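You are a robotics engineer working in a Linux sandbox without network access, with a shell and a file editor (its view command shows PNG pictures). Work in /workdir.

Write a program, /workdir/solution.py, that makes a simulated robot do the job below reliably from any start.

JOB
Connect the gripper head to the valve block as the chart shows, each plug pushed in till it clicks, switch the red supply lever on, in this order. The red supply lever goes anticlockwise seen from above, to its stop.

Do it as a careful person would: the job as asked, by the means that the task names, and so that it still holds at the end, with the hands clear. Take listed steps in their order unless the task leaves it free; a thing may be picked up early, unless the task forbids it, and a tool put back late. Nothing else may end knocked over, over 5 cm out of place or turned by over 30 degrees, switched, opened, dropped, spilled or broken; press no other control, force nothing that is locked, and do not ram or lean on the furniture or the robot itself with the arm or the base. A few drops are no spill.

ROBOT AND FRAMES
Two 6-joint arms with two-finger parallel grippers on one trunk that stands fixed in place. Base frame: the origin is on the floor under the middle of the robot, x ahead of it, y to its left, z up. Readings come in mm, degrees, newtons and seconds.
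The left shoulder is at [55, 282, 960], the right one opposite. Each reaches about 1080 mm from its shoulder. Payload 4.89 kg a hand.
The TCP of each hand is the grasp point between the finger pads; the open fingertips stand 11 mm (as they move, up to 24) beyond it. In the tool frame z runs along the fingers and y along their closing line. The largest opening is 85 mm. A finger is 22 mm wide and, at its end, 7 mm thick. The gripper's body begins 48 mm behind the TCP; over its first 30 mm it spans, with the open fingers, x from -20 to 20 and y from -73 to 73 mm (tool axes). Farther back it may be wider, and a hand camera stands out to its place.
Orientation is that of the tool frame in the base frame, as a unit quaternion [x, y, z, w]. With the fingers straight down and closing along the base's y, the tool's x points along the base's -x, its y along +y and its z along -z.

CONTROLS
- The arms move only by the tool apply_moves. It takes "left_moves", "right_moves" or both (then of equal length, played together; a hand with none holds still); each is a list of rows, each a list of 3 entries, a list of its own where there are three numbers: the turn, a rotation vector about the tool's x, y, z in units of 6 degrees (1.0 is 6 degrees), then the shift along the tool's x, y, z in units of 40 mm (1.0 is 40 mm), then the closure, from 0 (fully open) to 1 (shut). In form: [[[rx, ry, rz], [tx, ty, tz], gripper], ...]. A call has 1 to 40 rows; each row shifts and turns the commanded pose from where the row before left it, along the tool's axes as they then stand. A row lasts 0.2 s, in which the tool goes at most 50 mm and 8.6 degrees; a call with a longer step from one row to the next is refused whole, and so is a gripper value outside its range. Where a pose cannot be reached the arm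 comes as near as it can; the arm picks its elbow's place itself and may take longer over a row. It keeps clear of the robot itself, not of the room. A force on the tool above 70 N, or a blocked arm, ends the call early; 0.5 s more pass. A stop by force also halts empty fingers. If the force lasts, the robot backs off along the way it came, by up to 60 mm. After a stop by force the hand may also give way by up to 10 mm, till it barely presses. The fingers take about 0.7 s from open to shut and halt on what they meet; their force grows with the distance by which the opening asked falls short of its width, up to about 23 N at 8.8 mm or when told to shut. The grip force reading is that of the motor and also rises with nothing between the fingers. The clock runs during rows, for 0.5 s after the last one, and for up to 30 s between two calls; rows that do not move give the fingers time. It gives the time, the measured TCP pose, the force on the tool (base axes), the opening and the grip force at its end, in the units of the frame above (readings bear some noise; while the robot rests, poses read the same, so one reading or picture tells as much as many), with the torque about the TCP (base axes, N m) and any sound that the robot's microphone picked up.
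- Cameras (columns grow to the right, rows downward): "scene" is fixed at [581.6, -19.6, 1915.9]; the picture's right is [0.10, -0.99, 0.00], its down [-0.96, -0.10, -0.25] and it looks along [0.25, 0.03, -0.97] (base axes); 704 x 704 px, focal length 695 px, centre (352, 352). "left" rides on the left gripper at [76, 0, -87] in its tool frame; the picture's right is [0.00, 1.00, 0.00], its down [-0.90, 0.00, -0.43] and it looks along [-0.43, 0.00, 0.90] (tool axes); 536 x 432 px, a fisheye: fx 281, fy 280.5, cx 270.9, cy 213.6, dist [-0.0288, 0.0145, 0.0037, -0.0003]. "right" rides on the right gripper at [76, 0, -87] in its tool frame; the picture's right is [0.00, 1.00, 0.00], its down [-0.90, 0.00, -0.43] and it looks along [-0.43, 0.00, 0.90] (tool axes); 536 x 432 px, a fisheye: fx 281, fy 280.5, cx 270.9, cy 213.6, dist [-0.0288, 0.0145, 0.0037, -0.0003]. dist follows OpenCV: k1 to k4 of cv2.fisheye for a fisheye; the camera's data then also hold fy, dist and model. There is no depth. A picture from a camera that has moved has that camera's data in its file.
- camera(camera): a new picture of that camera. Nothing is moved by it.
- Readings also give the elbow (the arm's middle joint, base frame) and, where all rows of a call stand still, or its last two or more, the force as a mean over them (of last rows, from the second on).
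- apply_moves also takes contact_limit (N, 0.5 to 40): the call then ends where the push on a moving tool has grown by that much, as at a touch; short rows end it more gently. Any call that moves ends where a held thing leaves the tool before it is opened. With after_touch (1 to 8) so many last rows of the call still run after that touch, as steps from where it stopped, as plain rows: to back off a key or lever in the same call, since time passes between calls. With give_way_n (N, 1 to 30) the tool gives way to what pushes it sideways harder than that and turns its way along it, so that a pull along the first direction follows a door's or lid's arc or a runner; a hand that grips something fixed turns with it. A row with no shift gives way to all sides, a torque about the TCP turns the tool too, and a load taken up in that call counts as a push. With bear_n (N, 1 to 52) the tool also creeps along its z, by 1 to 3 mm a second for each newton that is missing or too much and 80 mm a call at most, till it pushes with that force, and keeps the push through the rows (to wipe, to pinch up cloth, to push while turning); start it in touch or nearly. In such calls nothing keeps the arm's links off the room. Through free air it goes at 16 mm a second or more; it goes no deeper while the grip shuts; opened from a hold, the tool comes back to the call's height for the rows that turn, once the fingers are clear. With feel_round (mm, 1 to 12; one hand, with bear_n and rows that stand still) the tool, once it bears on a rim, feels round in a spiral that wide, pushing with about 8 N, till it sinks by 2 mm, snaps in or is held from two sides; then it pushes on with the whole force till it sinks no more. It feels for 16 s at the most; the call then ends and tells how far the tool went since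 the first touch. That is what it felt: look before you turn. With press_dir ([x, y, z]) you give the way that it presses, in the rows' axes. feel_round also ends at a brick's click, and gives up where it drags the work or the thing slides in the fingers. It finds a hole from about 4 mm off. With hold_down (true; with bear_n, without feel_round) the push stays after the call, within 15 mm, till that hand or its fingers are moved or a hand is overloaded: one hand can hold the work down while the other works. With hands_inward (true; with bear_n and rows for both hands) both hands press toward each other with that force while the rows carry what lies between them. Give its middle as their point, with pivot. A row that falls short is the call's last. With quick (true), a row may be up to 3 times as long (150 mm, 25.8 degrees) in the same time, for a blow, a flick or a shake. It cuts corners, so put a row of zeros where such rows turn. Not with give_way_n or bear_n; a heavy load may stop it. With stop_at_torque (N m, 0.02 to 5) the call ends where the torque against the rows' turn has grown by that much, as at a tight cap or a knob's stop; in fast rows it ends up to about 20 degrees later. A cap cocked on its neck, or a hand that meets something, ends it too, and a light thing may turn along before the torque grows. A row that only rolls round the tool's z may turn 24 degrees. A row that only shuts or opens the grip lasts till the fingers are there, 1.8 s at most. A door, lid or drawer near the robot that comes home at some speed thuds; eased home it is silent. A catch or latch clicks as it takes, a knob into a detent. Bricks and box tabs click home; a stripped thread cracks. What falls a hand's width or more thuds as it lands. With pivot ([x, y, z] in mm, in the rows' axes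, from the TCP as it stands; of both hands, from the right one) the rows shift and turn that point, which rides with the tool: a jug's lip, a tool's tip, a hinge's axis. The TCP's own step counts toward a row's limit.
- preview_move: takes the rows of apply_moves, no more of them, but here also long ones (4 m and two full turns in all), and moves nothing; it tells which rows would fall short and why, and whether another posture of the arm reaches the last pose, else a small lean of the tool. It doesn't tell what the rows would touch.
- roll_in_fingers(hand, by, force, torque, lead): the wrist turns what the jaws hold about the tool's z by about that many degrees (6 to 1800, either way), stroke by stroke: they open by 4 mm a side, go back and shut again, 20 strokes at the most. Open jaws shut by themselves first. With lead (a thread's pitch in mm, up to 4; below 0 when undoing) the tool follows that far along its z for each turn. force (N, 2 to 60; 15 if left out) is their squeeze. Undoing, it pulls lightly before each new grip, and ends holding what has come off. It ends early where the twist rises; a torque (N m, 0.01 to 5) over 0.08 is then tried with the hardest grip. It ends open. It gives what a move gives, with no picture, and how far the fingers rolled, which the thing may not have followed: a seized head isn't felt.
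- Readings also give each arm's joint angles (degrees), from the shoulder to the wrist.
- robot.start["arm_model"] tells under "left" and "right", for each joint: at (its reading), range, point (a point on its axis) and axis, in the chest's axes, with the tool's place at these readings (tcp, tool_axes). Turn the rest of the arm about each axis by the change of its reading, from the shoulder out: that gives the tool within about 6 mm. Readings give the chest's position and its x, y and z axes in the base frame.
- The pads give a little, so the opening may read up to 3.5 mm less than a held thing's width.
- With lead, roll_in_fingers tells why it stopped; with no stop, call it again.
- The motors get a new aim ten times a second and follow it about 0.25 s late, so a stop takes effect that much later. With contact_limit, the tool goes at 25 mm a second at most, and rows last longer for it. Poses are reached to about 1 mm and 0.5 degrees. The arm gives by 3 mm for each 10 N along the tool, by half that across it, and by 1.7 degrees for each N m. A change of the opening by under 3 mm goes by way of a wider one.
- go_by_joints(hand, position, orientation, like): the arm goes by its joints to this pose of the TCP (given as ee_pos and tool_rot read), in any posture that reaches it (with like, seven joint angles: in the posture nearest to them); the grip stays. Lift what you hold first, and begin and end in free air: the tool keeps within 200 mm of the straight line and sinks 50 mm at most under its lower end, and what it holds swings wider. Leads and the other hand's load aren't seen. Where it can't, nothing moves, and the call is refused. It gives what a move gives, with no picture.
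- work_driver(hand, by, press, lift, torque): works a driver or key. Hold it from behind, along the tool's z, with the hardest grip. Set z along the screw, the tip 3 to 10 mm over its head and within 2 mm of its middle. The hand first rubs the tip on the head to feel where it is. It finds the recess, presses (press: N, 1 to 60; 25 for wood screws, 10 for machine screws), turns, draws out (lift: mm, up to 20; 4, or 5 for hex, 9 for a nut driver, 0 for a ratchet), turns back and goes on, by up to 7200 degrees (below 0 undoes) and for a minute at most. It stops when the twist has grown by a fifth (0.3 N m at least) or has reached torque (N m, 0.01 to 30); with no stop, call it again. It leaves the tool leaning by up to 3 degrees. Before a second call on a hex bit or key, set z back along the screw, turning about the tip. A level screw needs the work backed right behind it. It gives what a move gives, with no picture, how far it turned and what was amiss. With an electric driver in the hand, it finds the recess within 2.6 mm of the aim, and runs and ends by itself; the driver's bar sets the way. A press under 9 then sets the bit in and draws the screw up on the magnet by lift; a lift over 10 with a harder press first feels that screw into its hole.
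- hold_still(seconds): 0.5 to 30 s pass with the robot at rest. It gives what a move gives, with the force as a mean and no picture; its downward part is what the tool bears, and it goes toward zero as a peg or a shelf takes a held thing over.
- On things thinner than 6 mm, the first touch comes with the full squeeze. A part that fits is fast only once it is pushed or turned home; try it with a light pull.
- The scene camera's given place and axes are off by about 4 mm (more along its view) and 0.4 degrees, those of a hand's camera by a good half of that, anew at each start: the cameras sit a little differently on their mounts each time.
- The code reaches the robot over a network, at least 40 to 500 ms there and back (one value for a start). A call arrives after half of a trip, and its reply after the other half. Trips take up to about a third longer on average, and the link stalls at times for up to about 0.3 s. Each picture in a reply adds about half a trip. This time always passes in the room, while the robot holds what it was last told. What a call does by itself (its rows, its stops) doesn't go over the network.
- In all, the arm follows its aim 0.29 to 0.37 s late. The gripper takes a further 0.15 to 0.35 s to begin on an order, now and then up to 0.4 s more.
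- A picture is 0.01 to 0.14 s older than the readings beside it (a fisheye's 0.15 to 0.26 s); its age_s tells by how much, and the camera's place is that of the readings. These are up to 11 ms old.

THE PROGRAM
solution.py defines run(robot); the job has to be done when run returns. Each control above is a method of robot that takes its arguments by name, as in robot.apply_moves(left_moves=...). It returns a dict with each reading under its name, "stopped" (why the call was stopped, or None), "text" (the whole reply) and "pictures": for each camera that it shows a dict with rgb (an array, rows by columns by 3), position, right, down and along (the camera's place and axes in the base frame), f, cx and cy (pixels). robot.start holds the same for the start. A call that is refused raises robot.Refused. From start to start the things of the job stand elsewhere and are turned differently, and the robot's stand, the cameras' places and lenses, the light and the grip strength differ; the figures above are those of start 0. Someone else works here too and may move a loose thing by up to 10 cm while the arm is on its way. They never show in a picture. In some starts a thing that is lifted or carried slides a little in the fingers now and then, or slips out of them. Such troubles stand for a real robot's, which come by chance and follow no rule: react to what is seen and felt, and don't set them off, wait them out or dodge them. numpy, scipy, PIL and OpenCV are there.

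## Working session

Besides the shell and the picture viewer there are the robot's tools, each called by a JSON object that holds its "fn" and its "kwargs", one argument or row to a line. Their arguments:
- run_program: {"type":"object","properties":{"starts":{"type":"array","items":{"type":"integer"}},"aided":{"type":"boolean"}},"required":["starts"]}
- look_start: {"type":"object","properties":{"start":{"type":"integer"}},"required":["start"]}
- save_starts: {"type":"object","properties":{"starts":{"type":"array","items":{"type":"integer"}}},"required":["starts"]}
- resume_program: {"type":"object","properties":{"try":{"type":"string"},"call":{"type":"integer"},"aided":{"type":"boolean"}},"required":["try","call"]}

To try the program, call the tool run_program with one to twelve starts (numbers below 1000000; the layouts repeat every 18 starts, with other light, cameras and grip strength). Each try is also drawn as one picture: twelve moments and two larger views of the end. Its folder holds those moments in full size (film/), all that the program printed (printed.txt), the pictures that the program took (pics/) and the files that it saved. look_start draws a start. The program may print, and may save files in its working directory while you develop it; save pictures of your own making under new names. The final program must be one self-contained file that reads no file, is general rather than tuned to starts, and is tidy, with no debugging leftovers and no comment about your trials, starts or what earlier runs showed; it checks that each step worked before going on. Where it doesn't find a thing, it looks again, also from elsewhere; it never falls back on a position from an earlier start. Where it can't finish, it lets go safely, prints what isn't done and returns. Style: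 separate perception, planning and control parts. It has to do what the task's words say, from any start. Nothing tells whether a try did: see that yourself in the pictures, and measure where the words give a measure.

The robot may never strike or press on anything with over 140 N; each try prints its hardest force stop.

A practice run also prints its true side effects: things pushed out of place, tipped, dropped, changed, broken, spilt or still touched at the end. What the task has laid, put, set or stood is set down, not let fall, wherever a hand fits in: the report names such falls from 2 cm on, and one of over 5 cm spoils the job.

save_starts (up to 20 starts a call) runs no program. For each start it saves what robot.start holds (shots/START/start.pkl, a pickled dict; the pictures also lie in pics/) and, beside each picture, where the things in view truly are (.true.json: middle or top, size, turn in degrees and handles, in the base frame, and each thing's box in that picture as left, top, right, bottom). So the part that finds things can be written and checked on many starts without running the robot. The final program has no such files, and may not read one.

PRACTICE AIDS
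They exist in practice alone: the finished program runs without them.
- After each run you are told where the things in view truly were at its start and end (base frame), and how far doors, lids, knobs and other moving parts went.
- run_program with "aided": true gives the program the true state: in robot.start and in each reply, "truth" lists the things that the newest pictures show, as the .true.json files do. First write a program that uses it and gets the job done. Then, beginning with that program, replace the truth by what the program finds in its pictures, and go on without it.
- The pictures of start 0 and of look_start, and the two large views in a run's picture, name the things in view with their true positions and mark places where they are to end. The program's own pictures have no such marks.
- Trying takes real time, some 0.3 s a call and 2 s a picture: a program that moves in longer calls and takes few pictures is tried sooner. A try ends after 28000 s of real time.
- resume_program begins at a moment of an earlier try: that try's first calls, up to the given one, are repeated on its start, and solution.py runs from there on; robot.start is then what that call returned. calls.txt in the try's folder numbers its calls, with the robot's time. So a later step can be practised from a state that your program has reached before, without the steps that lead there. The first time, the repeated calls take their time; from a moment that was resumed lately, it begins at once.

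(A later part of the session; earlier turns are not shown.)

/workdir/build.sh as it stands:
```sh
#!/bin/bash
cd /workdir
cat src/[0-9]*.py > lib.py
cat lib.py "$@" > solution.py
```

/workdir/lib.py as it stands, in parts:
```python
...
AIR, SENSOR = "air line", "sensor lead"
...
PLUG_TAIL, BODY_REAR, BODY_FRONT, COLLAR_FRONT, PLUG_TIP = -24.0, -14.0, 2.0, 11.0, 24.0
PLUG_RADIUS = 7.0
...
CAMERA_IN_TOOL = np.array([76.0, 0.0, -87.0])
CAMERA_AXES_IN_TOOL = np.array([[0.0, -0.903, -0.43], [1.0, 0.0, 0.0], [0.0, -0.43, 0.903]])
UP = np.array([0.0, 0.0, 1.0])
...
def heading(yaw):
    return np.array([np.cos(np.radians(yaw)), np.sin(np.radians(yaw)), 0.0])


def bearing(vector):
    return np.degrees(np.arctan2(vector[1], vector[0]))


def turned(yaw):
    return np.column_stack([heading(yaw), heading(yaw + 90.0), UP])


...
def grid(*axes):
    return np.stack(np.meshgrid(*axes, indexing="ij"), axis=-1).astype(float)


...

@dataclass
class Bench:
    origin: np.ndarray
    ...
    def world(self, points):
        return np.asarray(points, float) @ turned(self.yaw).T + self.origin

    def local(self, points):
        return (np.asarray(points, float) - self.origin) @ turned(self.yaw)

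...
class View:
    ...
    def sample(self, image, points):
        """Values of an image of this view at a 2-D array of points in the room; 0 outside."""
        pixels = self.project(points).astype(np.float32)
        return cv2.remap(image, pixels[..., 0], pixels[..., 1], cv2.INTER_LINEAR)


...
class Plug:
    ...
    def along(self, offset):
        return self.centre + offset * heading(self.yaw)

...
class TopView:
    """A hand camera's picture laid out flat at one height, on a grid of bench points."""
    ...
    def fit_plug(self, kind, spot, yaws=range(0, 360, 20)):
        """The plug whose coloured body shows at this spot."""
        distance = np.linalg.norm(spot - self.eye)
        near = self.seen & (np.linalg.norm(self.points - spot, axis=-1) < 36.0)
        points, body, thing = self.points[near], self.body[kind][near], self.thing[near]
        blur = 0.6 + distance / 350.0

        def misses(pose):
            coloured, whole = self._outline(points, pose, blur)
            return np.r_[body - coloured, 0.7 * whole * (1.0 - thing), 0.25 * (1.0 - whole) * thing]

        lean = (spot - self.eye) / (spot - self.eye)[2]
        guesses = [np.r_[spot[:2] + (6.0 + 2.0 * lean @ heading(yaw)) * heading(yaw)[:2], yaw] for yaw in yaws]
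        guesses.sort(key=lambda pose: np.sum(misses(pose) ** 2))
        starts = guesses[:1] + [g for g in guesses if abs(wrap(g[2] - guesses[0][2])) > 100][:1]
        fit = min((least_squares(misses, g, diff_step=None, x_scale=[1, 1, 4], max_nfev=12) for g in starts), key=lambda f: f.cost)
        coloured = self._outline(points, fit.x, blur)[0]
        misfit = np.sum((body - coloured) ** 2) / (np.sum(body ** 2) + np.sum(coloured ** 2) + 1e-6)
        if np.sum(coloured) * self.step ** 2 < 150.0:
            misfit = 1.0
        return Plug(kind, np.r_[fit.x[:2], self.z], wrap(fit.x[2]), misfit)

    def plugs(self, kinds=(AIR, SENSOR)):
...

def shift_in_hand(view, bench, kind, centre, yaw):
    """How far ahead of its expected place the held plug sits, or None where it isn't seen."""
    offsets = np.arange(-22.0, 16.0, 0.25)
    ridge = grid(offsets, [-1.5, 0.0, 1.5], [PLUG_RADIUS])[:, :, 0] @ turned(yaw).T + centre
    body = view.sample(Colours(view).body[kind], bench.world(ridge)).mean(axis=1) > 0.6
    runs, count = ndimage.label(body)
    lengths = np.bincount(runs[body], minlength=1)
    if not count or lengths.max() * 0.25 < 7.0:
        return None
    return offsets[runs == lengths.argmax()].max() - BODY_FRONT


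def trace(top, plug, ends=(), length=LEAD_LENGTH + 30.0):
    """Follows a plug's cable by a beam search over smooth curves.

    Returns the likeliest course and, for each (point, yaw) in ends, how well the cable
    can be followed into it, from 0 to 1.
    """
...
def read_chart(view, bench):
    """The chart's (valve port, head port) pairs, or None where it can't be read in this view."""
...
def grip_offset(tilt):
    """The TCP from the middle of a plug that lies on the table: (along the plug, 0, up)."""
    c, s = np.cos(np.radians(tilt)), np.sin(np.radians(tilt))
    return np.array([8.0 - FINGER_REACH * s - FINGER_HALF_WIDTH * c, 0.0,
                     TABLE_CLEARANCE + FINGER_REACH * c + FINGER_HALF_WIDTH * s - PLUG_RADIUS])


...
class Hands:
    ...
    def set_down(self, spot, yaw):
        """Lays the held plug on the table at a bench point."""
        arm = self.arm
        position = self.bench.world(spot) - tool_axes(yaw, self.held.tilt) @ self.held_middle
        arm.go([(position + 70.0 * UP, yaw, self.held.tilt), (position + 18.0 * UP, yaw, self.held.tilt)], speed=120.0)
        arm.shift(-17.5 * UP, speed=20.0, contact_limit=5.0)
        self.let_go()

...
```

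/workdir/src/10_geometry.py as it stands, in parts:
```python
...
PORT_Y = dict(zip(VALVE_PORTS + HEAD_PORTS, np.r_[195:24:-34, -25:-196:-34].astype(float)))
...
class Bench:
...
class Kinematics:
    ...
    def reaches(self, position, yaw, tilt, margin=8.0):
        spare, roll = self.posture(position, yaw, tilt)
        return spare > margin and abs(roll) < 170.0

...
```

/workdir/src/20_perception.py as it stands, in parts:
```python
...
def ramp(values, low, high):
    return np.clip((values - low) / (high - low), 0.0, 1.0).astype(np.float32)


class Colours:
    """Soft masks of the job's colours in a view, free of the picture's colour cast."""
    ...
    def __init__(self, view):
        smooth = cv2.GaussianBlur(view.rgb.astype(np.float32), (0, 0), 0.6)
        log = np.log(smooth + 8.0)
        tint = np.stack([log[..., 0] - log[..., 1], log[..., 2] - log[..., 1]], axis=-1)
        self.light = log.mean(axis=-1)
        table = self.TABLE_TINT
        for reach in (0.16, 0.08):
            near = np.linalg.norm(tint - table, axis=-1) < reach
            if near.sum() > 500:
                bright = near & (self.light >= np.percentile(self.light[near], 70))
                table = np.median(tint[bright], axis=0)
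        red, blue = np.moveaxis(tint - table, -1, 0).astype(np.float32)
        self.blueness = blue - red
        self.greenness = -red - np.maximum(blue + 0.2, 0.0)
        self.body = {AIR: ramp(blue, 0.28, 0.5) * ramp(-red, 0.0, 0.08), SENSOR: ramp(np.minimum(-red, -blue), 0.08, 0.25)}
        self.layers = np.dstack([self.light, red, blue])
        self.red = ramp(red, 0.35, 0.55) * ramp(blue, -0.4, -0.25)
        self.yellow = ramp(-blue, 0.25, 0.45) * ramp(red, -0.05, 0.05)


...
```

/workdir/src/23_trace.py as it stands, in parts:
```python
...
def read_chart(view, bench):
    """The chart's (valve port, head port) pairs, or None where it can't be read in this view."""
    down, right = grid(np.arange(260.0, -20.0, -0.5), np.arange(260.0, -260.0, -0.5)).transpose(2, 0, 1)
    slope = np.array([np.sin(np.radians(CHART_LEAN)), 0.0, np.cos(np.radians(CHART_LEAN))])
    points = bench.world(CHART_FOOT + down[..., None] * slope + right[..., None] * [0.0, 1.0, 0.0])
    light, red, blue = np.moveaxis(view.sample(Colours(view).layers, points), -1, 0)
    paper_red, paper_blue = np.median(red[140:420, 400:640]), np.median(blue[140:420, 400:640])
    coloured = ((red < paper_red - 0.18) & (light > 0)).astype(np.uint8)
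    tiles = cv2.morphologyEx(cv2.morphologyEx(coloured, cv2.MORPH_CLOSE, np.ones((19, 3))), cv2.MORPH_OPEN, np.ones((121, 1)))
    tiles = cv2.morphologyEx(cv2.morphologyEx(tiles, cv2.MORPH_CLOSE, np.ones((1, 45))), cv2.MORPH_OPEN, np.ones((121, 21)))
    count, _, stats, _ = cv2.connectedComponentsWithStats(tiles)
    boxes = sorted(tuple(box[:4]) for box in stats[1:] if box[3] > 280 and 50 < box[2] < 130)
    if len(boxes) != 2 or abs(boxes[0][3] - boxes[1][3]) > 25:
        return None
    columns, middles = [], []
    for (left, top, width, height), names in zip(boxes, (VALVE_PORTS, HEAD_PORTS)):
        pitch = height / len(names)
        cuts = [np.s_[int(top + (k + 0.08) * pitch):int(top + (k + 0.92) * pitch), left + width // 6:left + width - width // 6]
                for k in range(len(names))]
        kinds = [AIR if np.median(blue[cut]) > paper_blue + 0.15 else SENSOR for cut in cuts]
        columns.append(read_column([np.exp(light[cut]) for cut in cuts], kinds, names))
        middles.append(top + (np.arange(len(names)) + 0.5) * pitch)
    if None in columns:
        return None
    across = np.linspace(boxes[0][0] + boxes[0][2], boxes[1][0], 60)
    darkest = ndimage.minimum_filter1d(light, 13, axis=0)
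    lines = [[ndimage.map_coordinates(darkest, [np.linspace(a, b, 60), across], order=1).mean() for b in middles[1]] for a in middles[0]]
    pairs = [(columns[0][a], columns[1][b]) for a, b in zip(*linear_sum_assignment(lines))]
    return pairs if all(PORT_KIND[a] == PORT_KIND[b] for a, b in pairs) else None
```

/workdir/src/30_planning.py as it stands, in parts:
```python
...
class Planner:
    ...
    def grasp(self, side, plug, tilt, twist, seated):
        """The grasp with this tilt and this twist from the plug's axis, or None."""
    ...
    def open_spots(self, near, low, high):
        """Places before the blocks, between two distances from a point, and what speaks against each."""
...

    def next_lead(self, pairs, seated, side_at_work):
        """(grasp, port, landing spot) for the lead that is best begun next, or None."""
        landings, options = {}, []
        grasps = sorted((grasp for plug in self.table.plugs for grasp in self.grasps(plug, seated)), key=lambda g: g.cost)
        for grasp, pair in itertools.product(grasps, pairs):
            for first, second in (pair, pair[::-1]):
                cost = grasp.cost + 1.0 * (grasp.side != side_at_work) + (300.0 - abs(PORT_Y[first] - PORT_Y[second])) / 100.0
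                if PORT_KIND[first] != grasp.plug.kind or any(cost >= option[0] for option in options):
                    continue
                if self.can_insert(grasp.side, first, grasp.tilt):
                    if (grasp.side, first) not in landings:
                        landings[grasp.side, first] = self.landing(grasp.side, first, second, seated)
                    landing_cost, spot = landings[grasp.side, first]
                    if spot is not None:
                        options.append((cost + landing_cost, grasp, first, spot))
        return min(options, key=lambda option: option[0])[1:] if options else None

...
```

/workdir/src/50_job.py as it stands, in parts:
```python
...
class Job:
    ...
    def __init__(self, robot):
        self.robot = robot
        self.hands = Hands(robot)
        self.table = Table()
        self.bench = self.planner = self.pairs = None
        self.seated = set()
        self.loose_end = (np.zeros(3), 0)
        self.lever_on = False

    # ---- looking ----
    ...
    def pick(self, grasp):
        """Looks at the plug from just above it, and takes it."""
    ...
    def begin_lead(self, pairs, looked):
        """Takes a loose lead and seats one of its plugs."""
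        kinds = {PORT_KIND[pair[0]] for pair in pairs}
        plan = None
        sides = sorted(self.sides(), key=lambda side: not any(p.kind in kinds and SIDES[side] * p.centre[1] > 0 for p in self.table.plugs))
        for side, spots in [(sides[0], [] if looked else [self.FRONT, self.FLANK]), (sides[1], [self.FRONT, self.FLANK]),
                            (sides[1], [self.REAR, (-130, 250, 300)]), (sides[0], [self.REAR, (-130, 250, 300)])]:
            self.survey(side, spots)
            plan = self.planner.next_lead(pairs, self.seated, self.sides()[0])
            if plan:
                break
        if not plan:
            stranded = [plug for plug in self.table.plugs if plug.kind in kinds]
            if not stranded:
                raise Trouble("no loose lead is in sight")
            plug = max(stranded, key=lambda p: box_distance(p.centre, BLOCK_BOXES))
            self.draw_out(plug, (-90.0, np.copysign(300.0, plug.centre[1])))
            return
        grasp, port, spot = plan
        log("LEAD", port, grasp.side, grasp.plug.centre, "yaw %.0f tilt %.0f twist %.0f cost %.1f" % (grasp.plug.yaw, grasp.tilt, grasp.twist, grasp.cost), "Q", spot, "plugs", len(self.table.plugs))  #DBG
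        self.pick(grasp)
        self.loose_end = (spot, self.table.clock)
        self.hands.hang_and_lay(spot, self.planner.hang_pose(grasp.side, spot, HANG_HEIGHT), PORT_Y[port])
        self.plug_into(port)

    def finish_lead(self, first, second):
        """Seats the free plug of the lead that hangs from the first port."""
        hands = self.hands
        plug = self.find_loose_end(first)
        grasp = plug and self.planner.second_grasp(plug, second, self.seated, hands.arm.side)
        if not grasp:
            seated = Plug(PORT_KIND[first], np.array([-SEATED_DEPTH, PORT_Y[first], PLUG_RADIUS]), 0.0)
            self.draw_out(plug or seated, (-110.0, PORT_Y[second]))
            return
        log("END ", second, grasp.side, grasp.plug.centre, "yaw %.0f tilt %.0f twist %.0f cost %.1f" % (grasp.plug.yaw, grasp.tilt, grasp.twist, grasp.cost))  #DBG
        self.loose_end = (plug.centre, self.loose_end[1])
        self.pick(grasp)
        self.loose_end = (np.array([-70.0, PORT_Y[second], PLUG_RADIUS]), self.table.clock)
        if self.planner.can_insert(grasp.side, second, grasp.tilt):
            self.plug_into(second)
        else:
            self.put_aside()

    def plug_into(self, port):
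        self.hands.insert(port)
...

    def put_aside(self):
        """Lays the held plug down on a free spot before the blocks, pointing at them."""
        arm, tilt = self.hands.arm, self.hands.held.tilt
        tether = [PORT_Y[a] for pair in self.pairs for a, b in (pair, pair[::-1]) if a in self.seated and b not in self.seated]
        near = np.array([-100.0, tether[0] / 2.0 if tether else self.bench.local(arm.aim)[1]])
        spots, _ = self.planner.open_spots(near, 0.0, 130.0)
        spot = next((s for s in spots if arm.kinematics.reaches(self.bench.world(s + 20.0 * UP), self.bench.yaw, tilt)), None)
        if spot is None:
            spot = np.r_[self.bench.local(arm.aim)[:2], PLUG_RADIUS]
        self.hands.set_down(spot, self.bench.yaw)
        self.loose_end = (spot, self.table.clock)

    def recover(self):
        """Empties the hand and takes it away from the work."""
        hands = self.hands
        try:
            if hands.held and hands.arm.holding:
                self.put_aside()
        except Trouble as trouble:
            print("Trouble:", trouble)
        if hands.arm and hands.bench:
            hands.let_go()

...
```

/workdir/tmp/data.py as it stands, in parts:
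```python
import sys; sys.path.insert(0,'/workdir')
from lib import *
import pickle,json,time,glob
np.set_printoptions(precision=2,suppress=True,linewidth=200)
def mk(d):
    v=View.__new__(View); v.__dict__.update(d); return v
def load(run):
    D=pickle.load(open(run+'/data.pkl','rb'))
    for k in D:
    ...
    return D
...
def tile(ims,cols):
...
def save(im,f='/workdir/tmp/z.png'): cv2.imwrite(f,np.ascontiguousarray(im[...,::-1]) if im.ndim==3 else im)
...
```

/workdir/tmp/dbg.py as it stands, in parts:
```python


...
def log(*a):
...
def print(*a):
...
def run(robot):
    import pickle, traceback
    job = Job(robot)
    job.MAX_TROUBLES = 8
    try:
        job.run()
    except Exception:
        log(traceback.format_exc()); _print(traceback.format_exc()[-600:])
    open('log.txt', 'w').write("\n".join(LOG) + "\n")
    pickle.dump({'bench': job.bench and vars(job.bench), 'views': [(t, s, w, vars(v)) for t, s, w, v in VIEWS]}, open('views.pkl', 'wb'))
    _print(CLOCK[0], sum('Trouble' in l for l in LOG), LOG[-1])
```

```bash
cd /workdir && wc -l src/*; cut -c1-190 runs/007_start13/log.txt | grep -v "^  File\|^    [a-z~]" | head -70; echo; cut -c1-190 runs/007_start0/log.txt | head -90
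```

```text
  218 src/10_geometry.py
   94 src/20_perception.py
   59 src/21_ports.py
  157 src/22_leads.py
   96 src/23_trace.py
  162 src/30_planning.py
  309 src/40_control.py
  279 src/50_job.py
 1374 total
   15 bench Bench(origin=array([815.3,  19.8, 720.8]), yaw=np.float64(0.6127808105250632))
   39 bench Bench(origin=array([814.4,  20. , 715.3]), yaw=np.float64(2.0593899694929485))
   52 calibration 52 [9, 5, 9, 4, 8, 4, 8, 5] [0.2 0.5] [812.8  20.3 728.8   0.   -0.    0.7  -1.2  -0.1  -0.3   0.1  -0.8   0.4  -3.2   0.    0.1   0.1]
   70 [0.5 0.8 0.8 0.8 0.8 0.9] 0.20353049
   70 [0.8 0.9 0.9 0.9 0.9 0.9] 0.35026622
   70 The chart says: 1-B, 2-D, 3-A, 4-C, 5-F, 6-E
   70 LEAD 2 left [190.7 375.    7. ] yaw 21 tilt 10 twist 0 cost 0.0 Q [-115.  -15.    7.] plugs 12
   83    hover (array([0.7, 0.4, 0. ]), -1, np.float64(0.08)) 0.3
   87    lowered [-0.   0.2 -0. ] [ 0.8  0.5 -0.1] None
   89    shut 13.7 [0.1 0.1 0.4]
   91    in hand 13.7 -1.0
  111    in hand 13.7 0.25
  116    probe 0 0 depth 2.0 [-3.7  1.2 -1. ] False
  120    pushed depth 11.7 [-19.7   3.4   3.8] heard: snap None
  125 Port 2: clicked in.
  128    candidate [108.5 262.1   7. ] -29 False [False False] 0.00
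  128    candidate [-124.6   -5.6    7. ] -90 True [ True False] 3.19
  128 END  D left [-124.6   -5.6    7. ] yaw -90 tilt 10 twist 0 cost 0.0
  134    hover (array([-0.6,  1. ,  0. ]), 0, np.float64(0.05)) 0.1
  138    lowered [ 0.3  0.9 -0.2] [ 0.1  0.  -0.3] None
  140    shut 14.2 [-0.1 -0.1  0.9]
  141    in hand 14.2 -0.5
  146    in hand 14.2 1.0
  152    probe 0 0 depth 4.7 [-2.4  1.5  0.7] False
  155    pushed depth 11.8 [-20.    4.9   2.3] heard: snap None
  160 Port D: clicked in.
  166 LEAD B left [186.  265.6   7. ] yaw -24 tilt 10 twist 0 cost 0.0 Q [-115.  195.    7.] plugs 10
  172    hover (array([-0.1, -0.1,  0. ]), 0, np.float64(0.06)) 0.8
  176    lowered [ 1.   0.8 -0.5] [-0.7 -1.1  0.5] None
  178    shut 13.7 [ 1.3 -0.6  1.6]
  180    in hand 13.7 -1.5
  198    in hand 13.7 -10.0
  198 Trouble: the plug has slipped in the fingers
  219 LEAD B left [  4.7 400.1   7. ] yaw -10 tilt 10 twist 0 cost 1.0 Q [-115.  195.    7.] plugs 8
  224    hover (array([ 0.5, -0.1,  0. ]), 1, np.float64(0.18)) 1.4
  228    lowered [1.4 0.3 0.7] [-0.4  0.2 -0.5] None
  230    shut 14.0 [-0.1  0.3  0.3]
  232    in hand 14.0 -0.5
  250    in hand 14.0 -9.5
  250 Trouble: the plug has slipped in the fingers
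  270 LEAD 4 left [-135.3  152.4    7. ] yaw 74 tilt 10 twist 0 cost 0.1 Q [-65. 330.   7.] plugs 8
  275    hover (array([0.5, 0.6, 0. ]), 1, np.float64(0.07)) 0.3
  280    lowered [ 2.  -0.2  1.4] [ 0.3 -1.1  0.2] None
  283    shut 13.9 [-0.8 -0.3  0.4]
  285    in hand 13.9 -4.0
  303    in hand 13.9 2.5
  309    probe 0 0 depth 2.1 [-3.4 -3.8  0.8] False
  313    pushed depth 11.4 [-25.   -1.6   5.1] heard: snap None
  318 Port 4: clicked in.
  320    candidate [-123.6  256.6    7. ] 66 True [ True] 2.68
  320 END  C left [-123.6  256.6    7. ] yaw 66 tilt 10 twist 0 cost 0.1
  325    hover (array([0.6, 1.3, 0. ]), 2, np.float64(0.08)) 0.2
  330    lowered [2.  0.6 1.2] [ 1.1 -0.2 -0.3] None
  333    shut 13.6 [ 0.7 -0.1  1.4]
  335    in hand 13.6 -3.25
  340    in hand 13.6 -5.5
  346    probe 0 0 depth -0.8 [-6.9 -3.3 -3.8] False
  350    probe 0 2.5 depth -8.1 [-1.3  0.  -0.2] True
  358    probe 0 -2.5 depth 2.3 [ 5.7 -0.8 -0.2] True
  361    pushed depth 5.0 [-4.3  1.9  2.6] heard: snap stopped in row 9 (left hand): the force on the tool changed by as much as was asked; the commanded pose now lies on the row's line, as 
  366 Port C: clicked in.
  381 LEAD 5 right [  47.8 -339.7    7. ] yaw 3 tilt 10 twist 0 cost 0.0 Q [-115. -165.    7.] plugs 6
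  386    hover (array([0.9, 0.5, 0. ]), 0, np.float64(0.02)) 1.5
  390    lowered [2.5 0.7 2.2] [-0.7  0.8 -0.4] None
  394    shut 13.9 [-0.6 -1.3  3.9]
  395    in hand 13.9 -4.75
  395 Traceback (most recent call last):
ValueError: The truth value of an array with more than one element is ambiguous. Use a.any() or a.all()


   15 bench Bench(origin=array([820.2, -34.8, 709.9]), yaw=np.float64(1.1277722252587314))
   40 bench Bench(origin=array([814.9, -30.5, 718.8]), yaw=np.float64(1.3405835328987608))
   54 calibration 47 [9, 4, 8, 3, 6, 5, 8, 4] [0.1 0.3] [812.6 -30.2 729.1   0.2  -0.4  -0.6  -6.    0.1   0.2  -0.3  -0.3  -0.9  -0.9  -0.    0.   -0.1]
  107 Trouble: the chart can't be read
  114 [0.5 0.8 0.8 0.9 0.9 0.9] 0.22075242
  114 [0.7 0.9 0.9 0.9 0.8 0.9] 0.28853583
  114 The chart says: 1-B, 2-D, 3-A, 4-C, 5-F, 6-E
  114 LEAD 2 left [182.9 282.9   7. ] yaw -0 tilt 20 twist 0 cost 0.7 Q [-115.  -60.    7.] plugs 12
  124    hover (array([-0.1, -0.5,  0. ]), 0, np.float64(0.07)) 1.4
  129    lowered [-1.4  0.1 -0.7] [-0.8 -0.5  1.4] None
  131    shut 14.0 [0.1 1.  1.4]
  133    in hand 14.0 0.25
  153    in hand 14.0 -1.25
  158    probe 0 0 depth 2.4 [-4.2 -0.2  1. ] False
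  162    pushed depth 12.2 [-19.1   1.6   5.1] heard: snap None
  168 Port 2: clicked in.
  170    candidate [-128.4  -61.6    7. ] -79 True [ True False False False] 3.18
  170    candidate [-73.3 245.8   7. ] -35 False [False False False False] 0.00
  170    candidate [  3.4 237.    7. ] -41 False [False False False False] 0.00
  170 END  D left [-128.4  -61.6    7. ] yaw -79 tilt 10 twist 0 cost 0.0
  176    hover (array([-0.4,  1. ,  0. ]), -1, np.float64(0.08)) 0.0
  181    lowered [-1.   0.1  0.6] [-0.1  0.5  0.1] None
  183    shut 13.6 [ 0.4 -0.5 -0.3]
  185    in hand 13.6 -0.75
  190    in hand 13.8 0.0
  195    probe 0 0 depth 3.4 [-3.5  0.2  0. ] False
  198    pushed depth 10.4 [-22.9   3.6   2.7] heard: snap None
  204 Port D: clicked in.
  211 LEAD B left [-73.2 247.3   7. ] yaw -30 tilt 10 twist 0 cost 0.2 Q [-115.  165.    7.] plugs 10
  217    hover (array([ 0.8, -0.7,  0. ]), -1, np.float64(0.06)) 0.4
  222    lowered [-1.1 -0.3  0.7] [ 0.5 -0.3  0.3] None
  223    shut 14.0 [0.4 0.6 0.4]
  225    in hand 14.0 -1.0
  244    in hand 14.0 -1.0
  249    probe 0 0 depth 3.5 [-2.6  0.3  0.1] False
  253    pushed depth 10.4 [-23.2   2.5   5. ] heard: snap None
  259 Port B: clicked in.
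  261    candidate [-113.7  123.3    7. ] 61 True [ True False False] 3.07
  261 END  1 left [-113.7  123.3    7. ] yaw 61 tilt 10 twist 0 cost 3.5
  267    hover None None
  267 Trouble: the plug doesn't lie as it seemed to
  275    candidate [-113.6  123.2    7. ] 60 True [ True] 3.20
  275 END  1 left [-113.6  123.2    7. ] yaw 60 tilt 0 twist 0 cost 4.4
  281    hover None None
  281 Trouble: the plug doesn't lie as it seemed to
  289    candidate [-113.5  122.9    7. ] 60 True [ True] 3.20
  289 END  1 left [-113.5  122.9    7. ] yaw 60 tilt 20 twist 0 cost 6.0
  294    hover None None
  294 Trouble: the plug doesn't lie as it seemed to
  302    candidate [-113.6  123.1    7. ] 60 True [ True] 3.20
  302 END  1 left [-113.6  123.1    7. ] yaw 60 tilt 10 twist 0 cost 8.3
  308    hover None None
  308 Trouble: the plug doesn't lie as it seemed to
  316    candidate [-113.5  123.3    7. ] 61 True [ True] 3.20
  316 END  1 left [-113.5  123.3    7. ] yaw 61 tilt 10 twist 12 cost 10.2
  323    hover None None
  323 Trouble: the plug doesn't lie as it seemed to
  331    candidate [-113.3  123.6    7. ] 60 True [ True] 3.20
  331 END  1 left [-113.3  123.6    7. ] yaw 60 tilt 10 twist -12 cost 11.8
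  337    hover None None
  337 Trouble: the plug doesn't lie as it seemed to
  344    candidate [-113.8  123.1    7. ] 60 True [ True] 3.20
  344 END  1 left [-113.8  123.1    7. ] yaw 60 tilt 0 twist 0 cost 13.4
  350    hover None None
  350 Trouble: the plug doesn't lie as it seemed to
  359 Not done: ports 1 3 4 5 6 A C E F are empty and the supply is off.
```

```bash
cd /workdir && cat >> tmp/data.py <<'E'
def views(run):
    D=pickle.load(open(f'/workdir/runs/{run}/views.pkl','rb'))
    return (Bench(**D['bench']) if D['bench'] else None),[(t,s,w,mk(v)) for t,s,w,v in D['views']]
def near(V,t): return min(V,key=lambda x:abs(x[0]-t))
E
cat > tmp/v.py <<'E'
# v.py run cols scale [c] t1 t2 ...   (c = crop to the fingers)
from data import *
a=sys.argv[1:]; b,V=views(a[0]); cols=int(a[1]); sc=float(a[2]); crop='c' in a; ims=[]
for t in [x for x in a[3:] if x!='c']:
    t,s,w,v=near(V,float(t)); im=np.ascontiguousarray(v.rgb[::-1,::-1])
    if crop: im=im[100:260,205:325]
    im=cv2.resize(im,None,fx=sc,fy=sc,interpolation=cv2.INTER_CUBIC if sc>1 else cv2.INTER_AREA)
    cv2.putText(im,'%.0f %s'%(t,s[0]),(4,16),0,.55,(255,255,0),2); ims.append(im)
save(tile(ims,cols))
E
cd tmp; python v.py 007_start13 4 0.7 172 180 198 216 219 224 232 250 266 270 285 303
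```

```text
(no output)
```

View /workdir/tmp/z.png

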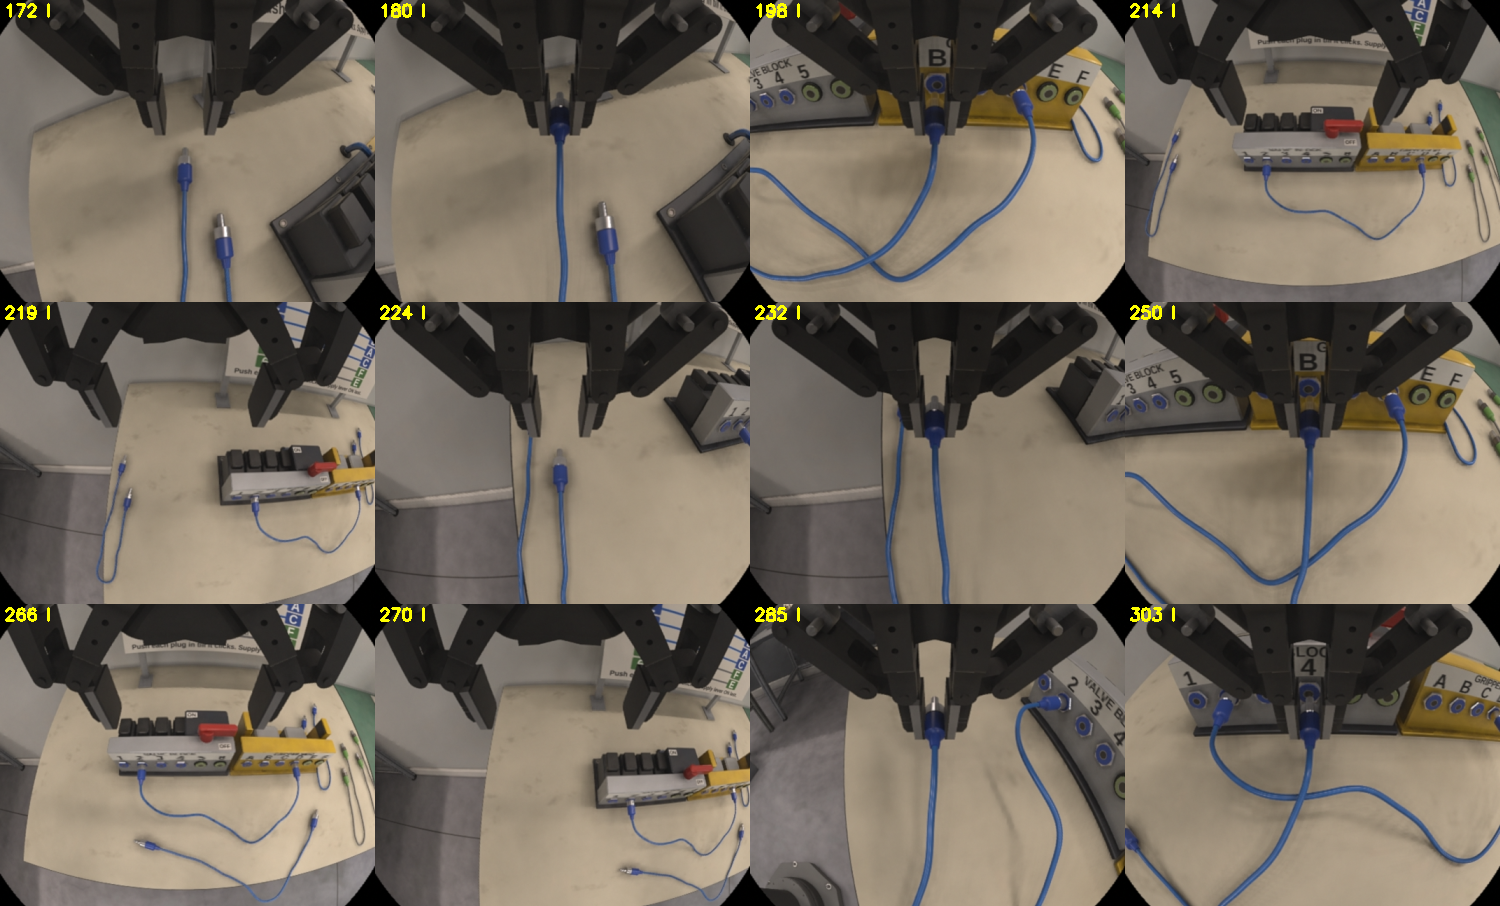

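```bash
cd /workdir/tmp; cat > t14.py <<'E'
from data import *
b,V=views('007_start13'); ims=[]
for t in (91,111,146,180,198,250,285,303,335,340,395):
    t,s,w,v=near(V,t); im=np.ascontiguousarray(v.rgb[::-1,::-1])[110:230,230:300]
    im=(255*(im/255.)**.6).astype(np.uint8)
    im=cv2.resize(im,None,fx=3.6,fy=3.6,interpolation=cv2.INTER_CUBIC); cv2.putText(im,'%.0f'%t,(4,16),0,.55,(255,255,0),2); ims.append(im)
b,V=views('007_start0'); t,s,w,v=near(V,267); ims.append(np.ascontiguousarray(v.rgb[::-1,::-1])[:432,140:392])
save(tile(ims,6))
E
python t14.py
```

```text
(no output)
```

View /workdir/tmp/z.png

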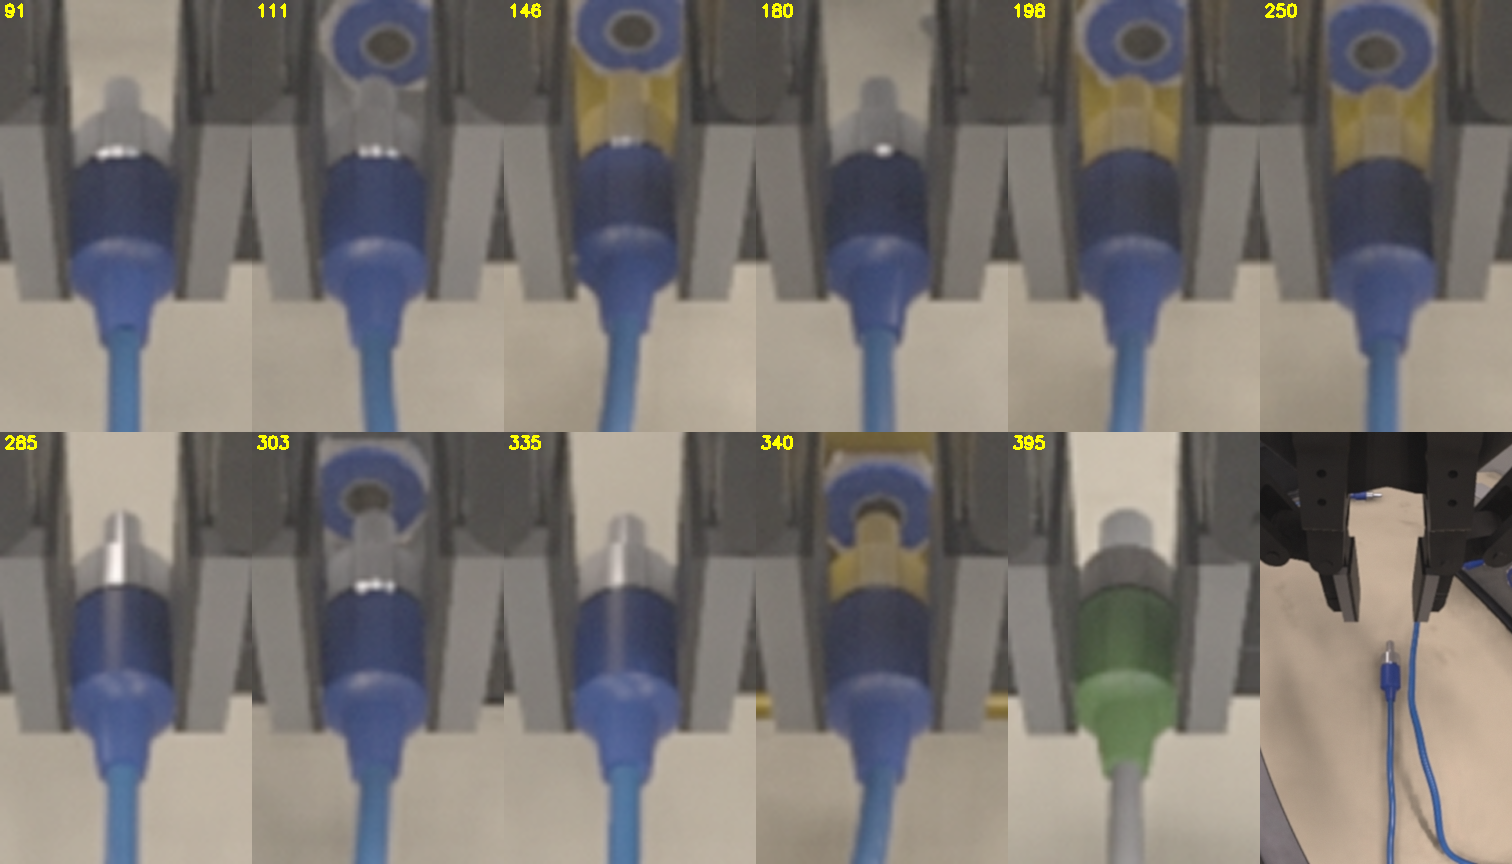

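```bash
cd /workdir && python - <<'E'
s=open('src/20_perception.py').read()
s=s.replace("AIR: ramp(blue, 0.28, 0.5) * ramp(-red, 0.0, 0.08)","AIR: ramp(blue + 0.5 * red, 0.2, 0.4) * ramp(-red, 0.0, 0.08)")
open('src/20_perception.py','w').write(s)
s=open('src/22_leads.py').read()
s=s.replace("@dataclass\nclass Plug","@dataclass(eq=False)\nclass Plug")
s=s.replace('''        misfit = np.sum((body - coloured) ** 2) / (np.sum(body ** 2) + np.sum(coloured ** 2) + 1e-6)
''','''        body = body * (np.linalg.norm(points[:, :2] - fit.x[:2] + 4.0 * heading(fit.x[2])[:2], axis=1) < 19.0)
        misfit = np.sum((body - coloured) ** 2) / (np.sum(body ** 2) + np.sum(coloured ** 2) + 1e-6)
''')
i=s.index('def shift_in_hand')
s=s[:i]+'''def shift_in_hand(view, bench, kind, centre, yaw):
    """How far ahead of its expected place the held plug sits, or None where it isn't seen.

    It goes by the step in brightness from the dark body to the collar.
    """
    step = 0.25
    offsets = np.arange(-30.0, 14.0, step)
    ridge = bench.world(grid(offsets, [-2.5, -1.5, 0.0, 1.5, 2.5], [PLUG_RADIUS - 0.3])[:, :, 0] @ turned(yaw).T + centre)
    colours = Colours(view)
    _, red, blue = np.moveaxis(np.median(view.sample(colours.layers, ridge), axis=1), -1, 0)
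    tint = blue if kind == AIR else -blue
    edge = -ndimage.gaussian_filter1d(tint, 0.7 / step, order=1) / step
    behind = ndimage.uniform_filter1d(tint, 81, origin=40, mode="nearest")
    best = np.argmax(edge * (behind > 0.2) * (offsets > -12.0))
    log("      edge %.2f behind %.2f" % (edge[best], behind[best]))  #DBG
    return offsets[best] - BODY_FRONT if edge[best] > 0.04 and behind[best] > 0.2 else None
'''
open('src/22_leads.py','w').write(s)
E
./build.sh; cd tmp; cat > t15.py <<'E'
from data import *
import lib; lib.log=print
import matplotlib
E
cat > t15.py <<'E'
from data import *
import lib; lib.log=lambda *a:None
for run in ('007_start13','007_start0','007_start2','007_start10'):
    b,V=views(run)
    for t,s,w,v in V:
        if not 12<w<16: continue
        R=v.axes@CAMERA_AXES_IN_TOOL.T; tcp=v.position-R@CAMERA_IN_TOOL
        yaw=bearing(np.cross(R[:,1],UP)); tilt=np.degrees(np.arcsin(R[:,2]@heading(yaw)))
        c=b.local(tcp-turned(yaw)@grip_offset(tilt))
        offs=np.arange(-24,14,2.)
        ridge=b.world(grid(offs,[-2.5,-1.5,0,1.5,2.5],[6.7])[:,:,0]@turned(yaw-b.yaw).T+c)
        L=np.median(v.sample(Colours(v).layers,ridge),1)
        k=AIR if L[4:10,2].mean()>0 else SENSOR
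        print(run[4:],int(t),shift_in_hand(v,b,k,c,yaw-b.yaw), (L[5:,2]*100).astype(int), (L[10:16,0]*10).astype(int))
b,V=views('007_start0'); t,s,w,v=near(V,267)
tv=TopView(v,b,[-113,123],110,.8,w,'2DB'); print(tv.plugs())
ims=[]
for t,s,w,v in V:
    if 56<t<116:
        print(t,read_chart(v,b)); ims.append(cv2.resize(np.ascontiguousarray(v.rgb[::-1,::-1]),None,fx=.6,fy=.6))
save(tile(ims,4))
E
python t15.py
```

```text
start13 91 -2.0 [53 57 53 51 48 48 46 32 12 10 11 11  9  8] [36 36 39 48 44 44]
start13 110 -1.75 [62 67 63 63 62 60 59 41 14 12 12 11 12 12] [37 37 40 46 43 42]
start13 141 1.0 [49 56 54 56 56 57 51 46 40 18 15 14 15 13] [41 42 43 44 48 50]
start13 146 0.75 [ 45  48  52  50  45  45  50  56  48   9  -8 -15 -19 -24] [36 37 38 39 43 43]
start13 179 -1.25 [52 55 49 45 42 42 43 38 14 12 12 11 11 10] [35 35 35 41 42 42]
start13 198 -0.5 [ 43  43  39  38  33  37  44  44   2 -19 -25 -29 -32 -41] [35 36 37 40 43 43]
start13 231 -3.0 [64 62 62 58 57 56 49 18 11 10 10  9  6  7] [35 35 40 43 43 43]
start13 250 -2.25 [ 47  43  40  37  35  37  38   8 -13 -20 -25 -26 -39 -40] [35 36 38 43 42 42]
start13 284 -1.5 [62 59 57 53 48 46 41 33 12 11 11 11 10  8] [39 39 39 47 48 48]
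start13 303 -2.25 [61 65 63 62 60 57 57 30 13 13 12 13 13 12] [37 37 42 46 43 43]
start13 334 -1.75 [64 63 59 57 51 49 47 33 12 10 10  9  9  8] [38 38 38 44 45 44]
start13 339 -1.5 [ 54  50  47  42  39  36  39  24 -10 -21 -24 -20 -21 -21] [35 36 36 42 42 42]
start13 395 -1.25 [-27 -31 -28 -23 -21 -19 -16  -9   7   8   8   7  10  11] [37 37 36 39 40 40]
start0 132 2.75 [45 40 45 48 47 47 50 55 57 50 24 14 12 12] [36 37 38 39 40 42]
start0 153 2.0 [55 52 57 57 57 58 59 64 64 41 17 13 13 13] [38 39 40 41 44 46]
start0 184 -0.25 [60 61 64 63 64 65 62 60 34 13 11 12 11 11] [41 41 42 42 46 46]
start0 189 0.5 [ 53  51  53  48  48  52  57  59  33 -10 -29 -32 -34 -43] [37 38 39 41 45 45]
start0 225 -0.25 [53 51 63 62 63 64 65 67 40 15 12 12 12 12] [40 40 41 43 46 46]
start0 243 -0.5 [ 49  47  43  43  44  47  54  52   8 -27 -36 -38 -40 -42] [37 38 39 44 45 45]
start2 79 3.75 [69 57 53 58 55 53 52 47 44 44 24 13 12 11] [37 37 36 36 36 43]
start2 98 3.75 [66 57 50 55 52 50 48 48 52 55 29 12 10 10] [37 37 37 37 38 43]
start2 126 4.25 [60 58 64 65 65 65 65 63 61 57 38 15 15 16] [42 42 43 43 44 44]
start2 130 4.0 [67 52 49 58 56 54 51 52 58 65 34  5  1  1] [36 37 37 38 39 44]
start2 159 2.0 [-26 -22 -36 -35 -34 -32 -30 -34 -33 -13   7   6   7   8] [39 39 40 41 42 41]
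start10 73 2.0 [-27 -23 -38 -36 -36 -34 -34 -34 -33 -14   5   7   7   8] [40 40 40 41 42 41]
[Plug(kind='air line', centre=array([-112.57,  123.8 ,    7.  ]), yaw=np.float64(61.26158191614735), misfit=np.float64(0.06277484635920234), since=0)]
72.4 None
78.5 None
83.8 None
96.1 None
101.0 None
106.9 None
[0.52 0.81 0.83 0.87 0.86 0.88] 0.22075242
[0.71 0.86 0.92 0.94 0.82 0.87] 0.28853583
114.4 [('1', 'B'), ('2', 'D'), ('3', 'A'), ('4', 'C'), ('5', 'F'), ('6', 'E')]
```

View /workdir/tmp/z.png

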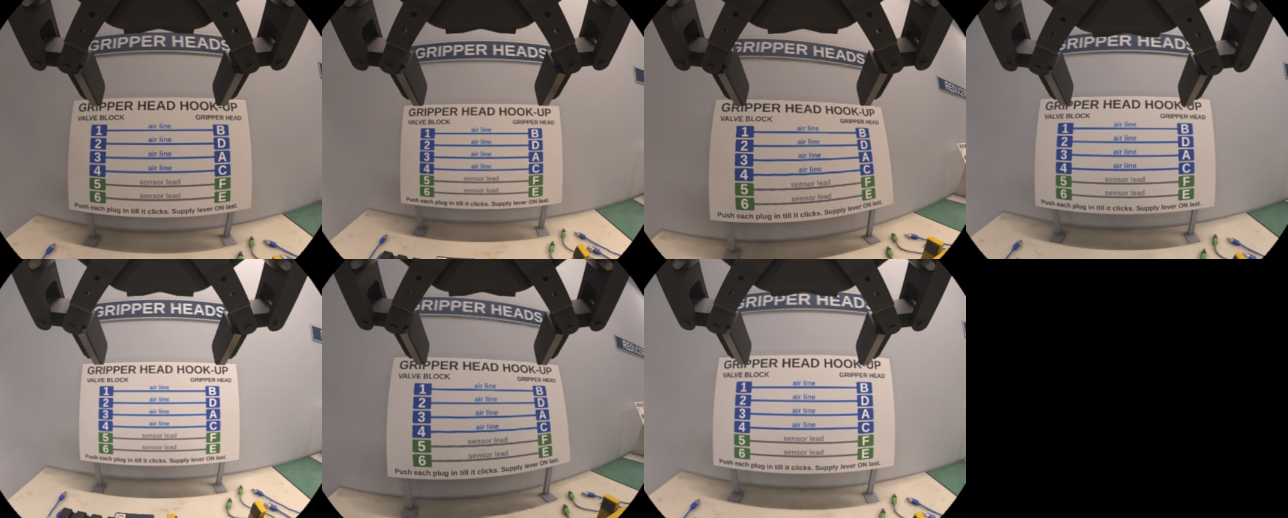

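```bash
cd /workdir && python - <<'E'
s=open('src/23_trace.py').read()
i=s.index('    coloured = ((red'); j=s.index('    if len(boxes) != 2')
s=s[:i]+'''    coloured = (red < paper_red - 0.16) & (light > 0)
    boxes = []
    for (across,) in ndimage.find_objects(ndimage.label(ndimage.grey_closing(coloured.mean(axis=0), 61) > 0.35)[0]):
        filled = ndimage.label(ndimage.binary_closing(coloured[:, across].mean(axis=1) > 0.3, iterations=14))[0]
        if 50 < across.stop - across.start < 130 and filled.any():
            rows = np.flatnonzero(filled == np.bincount(filled[filled > 0]).argmax())
            boxes.append((across.start, rows[0], across.stop - across.start, len(rows)))
'''+s[j:]
s=s.replace("    if len(boxes) != 2 or abs(boxes[0][3] - boxes[1][3]) > 25:","    if len(boxes) != 2 or abs(boxes[0][3] - boxes[1][3]) > 25 or boxes[0][3] < 200:")
open('src/23_trace.py','w').write(s)

s=open('src/50_job.py').read()
i=s.index('    def put_aside'); j=s.index('    def recover')
s=s[:i]+'''    def put_aside(self, other_end):
        """Lays the held plug down before the blocks, its cable drawn along them to its other end."""
        spot, yaw = self.planner.resting_place(self.hands.arm.side, self.hands.held.tilt, other_end)
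        self.hands.set_down(spot, yaw)
        self.loose_end = (spot, self.table.clock)

'''+s[j:]
s=s.replace('''        else:
            self.put_aside()
''','''        else:
            self.put_aside()
''').replace("def put_aside(self, other_end):","def put_aside(self):").replace("self.hands.held.tilt, other_end)","self.hands.held.tilt, self.other_end)")
s=s.replace('''        self.lever_on = False
''','''        self.other_end = np.zeros(3)
        self.lever_on = False
''')
s=s.replace('''        self.pick(grasp)
        self.loose_end = (spot, self.table.clock)
''','''        self.other_end = grasp.plug.along(-150.0)
        self.pick(grasp)
        self.other_end, self.loose_end = spot, (spot, self.table.clock)
''')
s=s.replace('''        self.loose_end = (plug.centre, self.loose_end[1])
''','''        self.other_end, self.loose_end = np.array([-60.0, PORT_Y[first], PLUG_RADIUS]), (plug.centre, self.loose_end[1])
''')
open('src/50_job.py','w').write(s)

s=open('src/30_planning.py').read()
s=s.replace('''    def next_lead(''','''    def resting_place(self, side, tilt, other_end):
        """(spot, yaw of the hand) for putting a plug down without its cable going over the table's edge."""
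        spots, costs = self.open_spots(other_end, 200.0, 265.0)
        for k in np.argsort(costs + np.abs(spots[:, 1]) / 80.0 + np.abs(spots[:, 0] + 100.0) / 20.0):
            yaw = self.bench.yaw + np.copysign(75.0, spots[k, 1] - other_end[1])
            if self.kinematics[side].reaches(self.bench.world(spots[k] + 90.0 * UP), yaw, tilt):
                return spots[k], yaw
        return np.array([-100.0, 0.6 * other_end[1], PLUG_RADIUS]), self.bench.yaw

    def next_lead(''')
open('src/30_planning.py','w').write(s)
s=open('tmp/dbg.py').read()
s=s.replace("[-600:]","[-200:]").replace("LOG[-1])","LOG[-1][-90:])")
open('tmp/dbg.py','w').write(s)
E
./build.sh tmp/dbg.py; cd tmp; cat > t16.py <<'E'
from data import *
for run in sys.argv[1:]:
    b,V=views(run)
    for t,s,w,v in V:
        if v.axes[2,2]>-0.25 and w>80: print(run,t,read_chart(v,b))
E
python t16.py 007_start0 007_start2 007_start10 007_start13 | grep -v "^\[0.[4-6]"; cut -c1-150 ../runs/007_start2/log.txt | head -32
```

```text
[0.73 0.86 0.94 0.97 0.79 0.86] 0.34007728
007_start0 72.4 None
[0.74 0.84 0.92 0.92 0.82 0.83] 0.3786087
007_start0 78.5 [('1', 'B'), ('2', 'D'), ('3', 'A'), ('4', 'C'), ('5', 'F'), ('6', 'E')]
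007_start0 83.8 None
[0.71 0.86 0.93 0.95 0.84 0.85] 0.30313307
007_start0 96.1 [('1', 'B'), ('2', 'D'), ('3', 'A'), ('4', 'C'), ('5', 'F'), ('6', 'E')]
[-0.37  0.84  0.91  0.94  0.81  0.83] 0.32707036
007_start0 101.0 None
007_start0 106.9 [('1', 'B'), ('2', 'D'), ('3', 'A'), ('4', 'C'), ('5', 'F'), ('6', 'E')]
[0.79 0.91 0.93 0.94 0.82 0.85] 0.34179974
007_start0 114.4 [('1', 'B'), ('2', 'D'), ('3', 'A'), ('4', 'C'), ('5', 'F'), ('6', 'E')]
[0.86 0.96 0.93 0.97 0.88 0.92] 0.36335444
007_start2 63.1 None
[0.8  0.96 0.93 0.96 0.9  0.91] 0.3585894
007_start2 65.0 [('1', 'B'), ('2', 'D'), ('3', 'A'), ('4', 'C'), ('5', 'F'), ('6', 'E')]
[0.86 0.96 0.93 0.96 0.86 0.9 ] 0.3572443
007_start10 59.3 [('1', 'B'), ('2', 'D'), ('3', 'A'), ('4', 'C'), ('5', 'F'), ('6', 'E')]
[0.76 0.9  0.94 0.95 0.86 0.91] 0.35030955
007_start13 70.0 [('1', 'B'), ('2', 'D'), ('3', 'A'), ('4', 'C'), ('5', 'F'), ('6', 'E')]
   15 bench Bench(origin=array([741.2, -83.8, 722.1]), yaw=np.float64(45.56396545458797))
   36 bench Bench(origin=array([740. , -84. , 722.2]), yaw=np.float64(46.59189622451786))
   47 calibration 50 [9, 5, 9, 4, 7, 4, 8, 4] [0.2 0.3] [737.4 -82.6 728.4  44.8   1.6  -1.1   2.2  -0.2  -0.1  -0.    0.9  -1.4   1.8   0.2  -0.    0
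   63 [0.4 0.9 0.8 0.8 0.9 1. ] 0.20737994
   63 [0.9 1.  0.9 1.  0.9 0.9] 0.36301303
   65 [0.6 0.9 0.8 0.9 0.9 0.9] 0.24892545
   65 [0.8 0.9 0.9 1.  0.9 0.9] 0.34953225
   65 The chart says: 1-B, 2-D, 3-A, 4-C, 5-F, 6-E
   65 LEAD 2 right [192.6 349.2   7. ] yaw 0 tilt 10 twist 0 cost 0.0 Q [-115.  -15.    7.] plugs 11
   73    hover (array([0.5, 1. , 0. ]), 1, np.float64(0.08)) 1.1
   77    lowered [-1.5  1.2  0. ] [-0.6  0.1  0. ] None
   78    shut 13.8 [-0.5  1.1  0.9]
   80    in hand 13.8 -1.5
   98    in hand 13.8 0.25
  105    probe 0 0 depth 2.9 [-3.  -3.1 -1.7] False
  107    pushed depth 10.3 [-1.6  0.4 -0.3] heard: snap stopped in row 11 (right hand): the force on the tool changed by as much as was asked; the com
  112 Port 2: clicked in.
  114    candidate [-153.4  -22.1    7. ] -86 True [ True] 3.08
  114 END  D right [-153.4  -22.1    7. ] yaw -86 tilt 10 twist 0 cost 0.0
  119    hover (array([1.2, 0. , 0. ]), 0, np.float64(0.08)) 0.0
  123    lowered [ 0.7  0.8 -0.2] [-0.1 -0.2  1.3] None
  124    shut 13.6 [-1.5 -0.2  3.6]
  126    in hand 13.6 0.0
  130    in hand 14.1 -0.25
  136    probe 0 0 depth 1.8 [-2.9  0.3 -3.5] False
  139    pushed depth 12.0 [-22.6   0.4  -0.4] heard: snap None
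  143 Port D: clicked in.
  149 LEAD 5 right [ -51.5 -320.3    7. ] yaw 7 tilt 10 twist 0 cost 0.5 Q [-115. -165.    7.] plugs 9
  153    hover (array([1.3, 0.1, 0. ]), -1, np.float64(0.02)) 2.8
  157    lowered [-0.4  0.4  0.5] [-0.5 -0.5 -0.4] None
  158    shut 13.8 [0.7 0.6 0.8]
  160    in hand 13.8 -1.25
```

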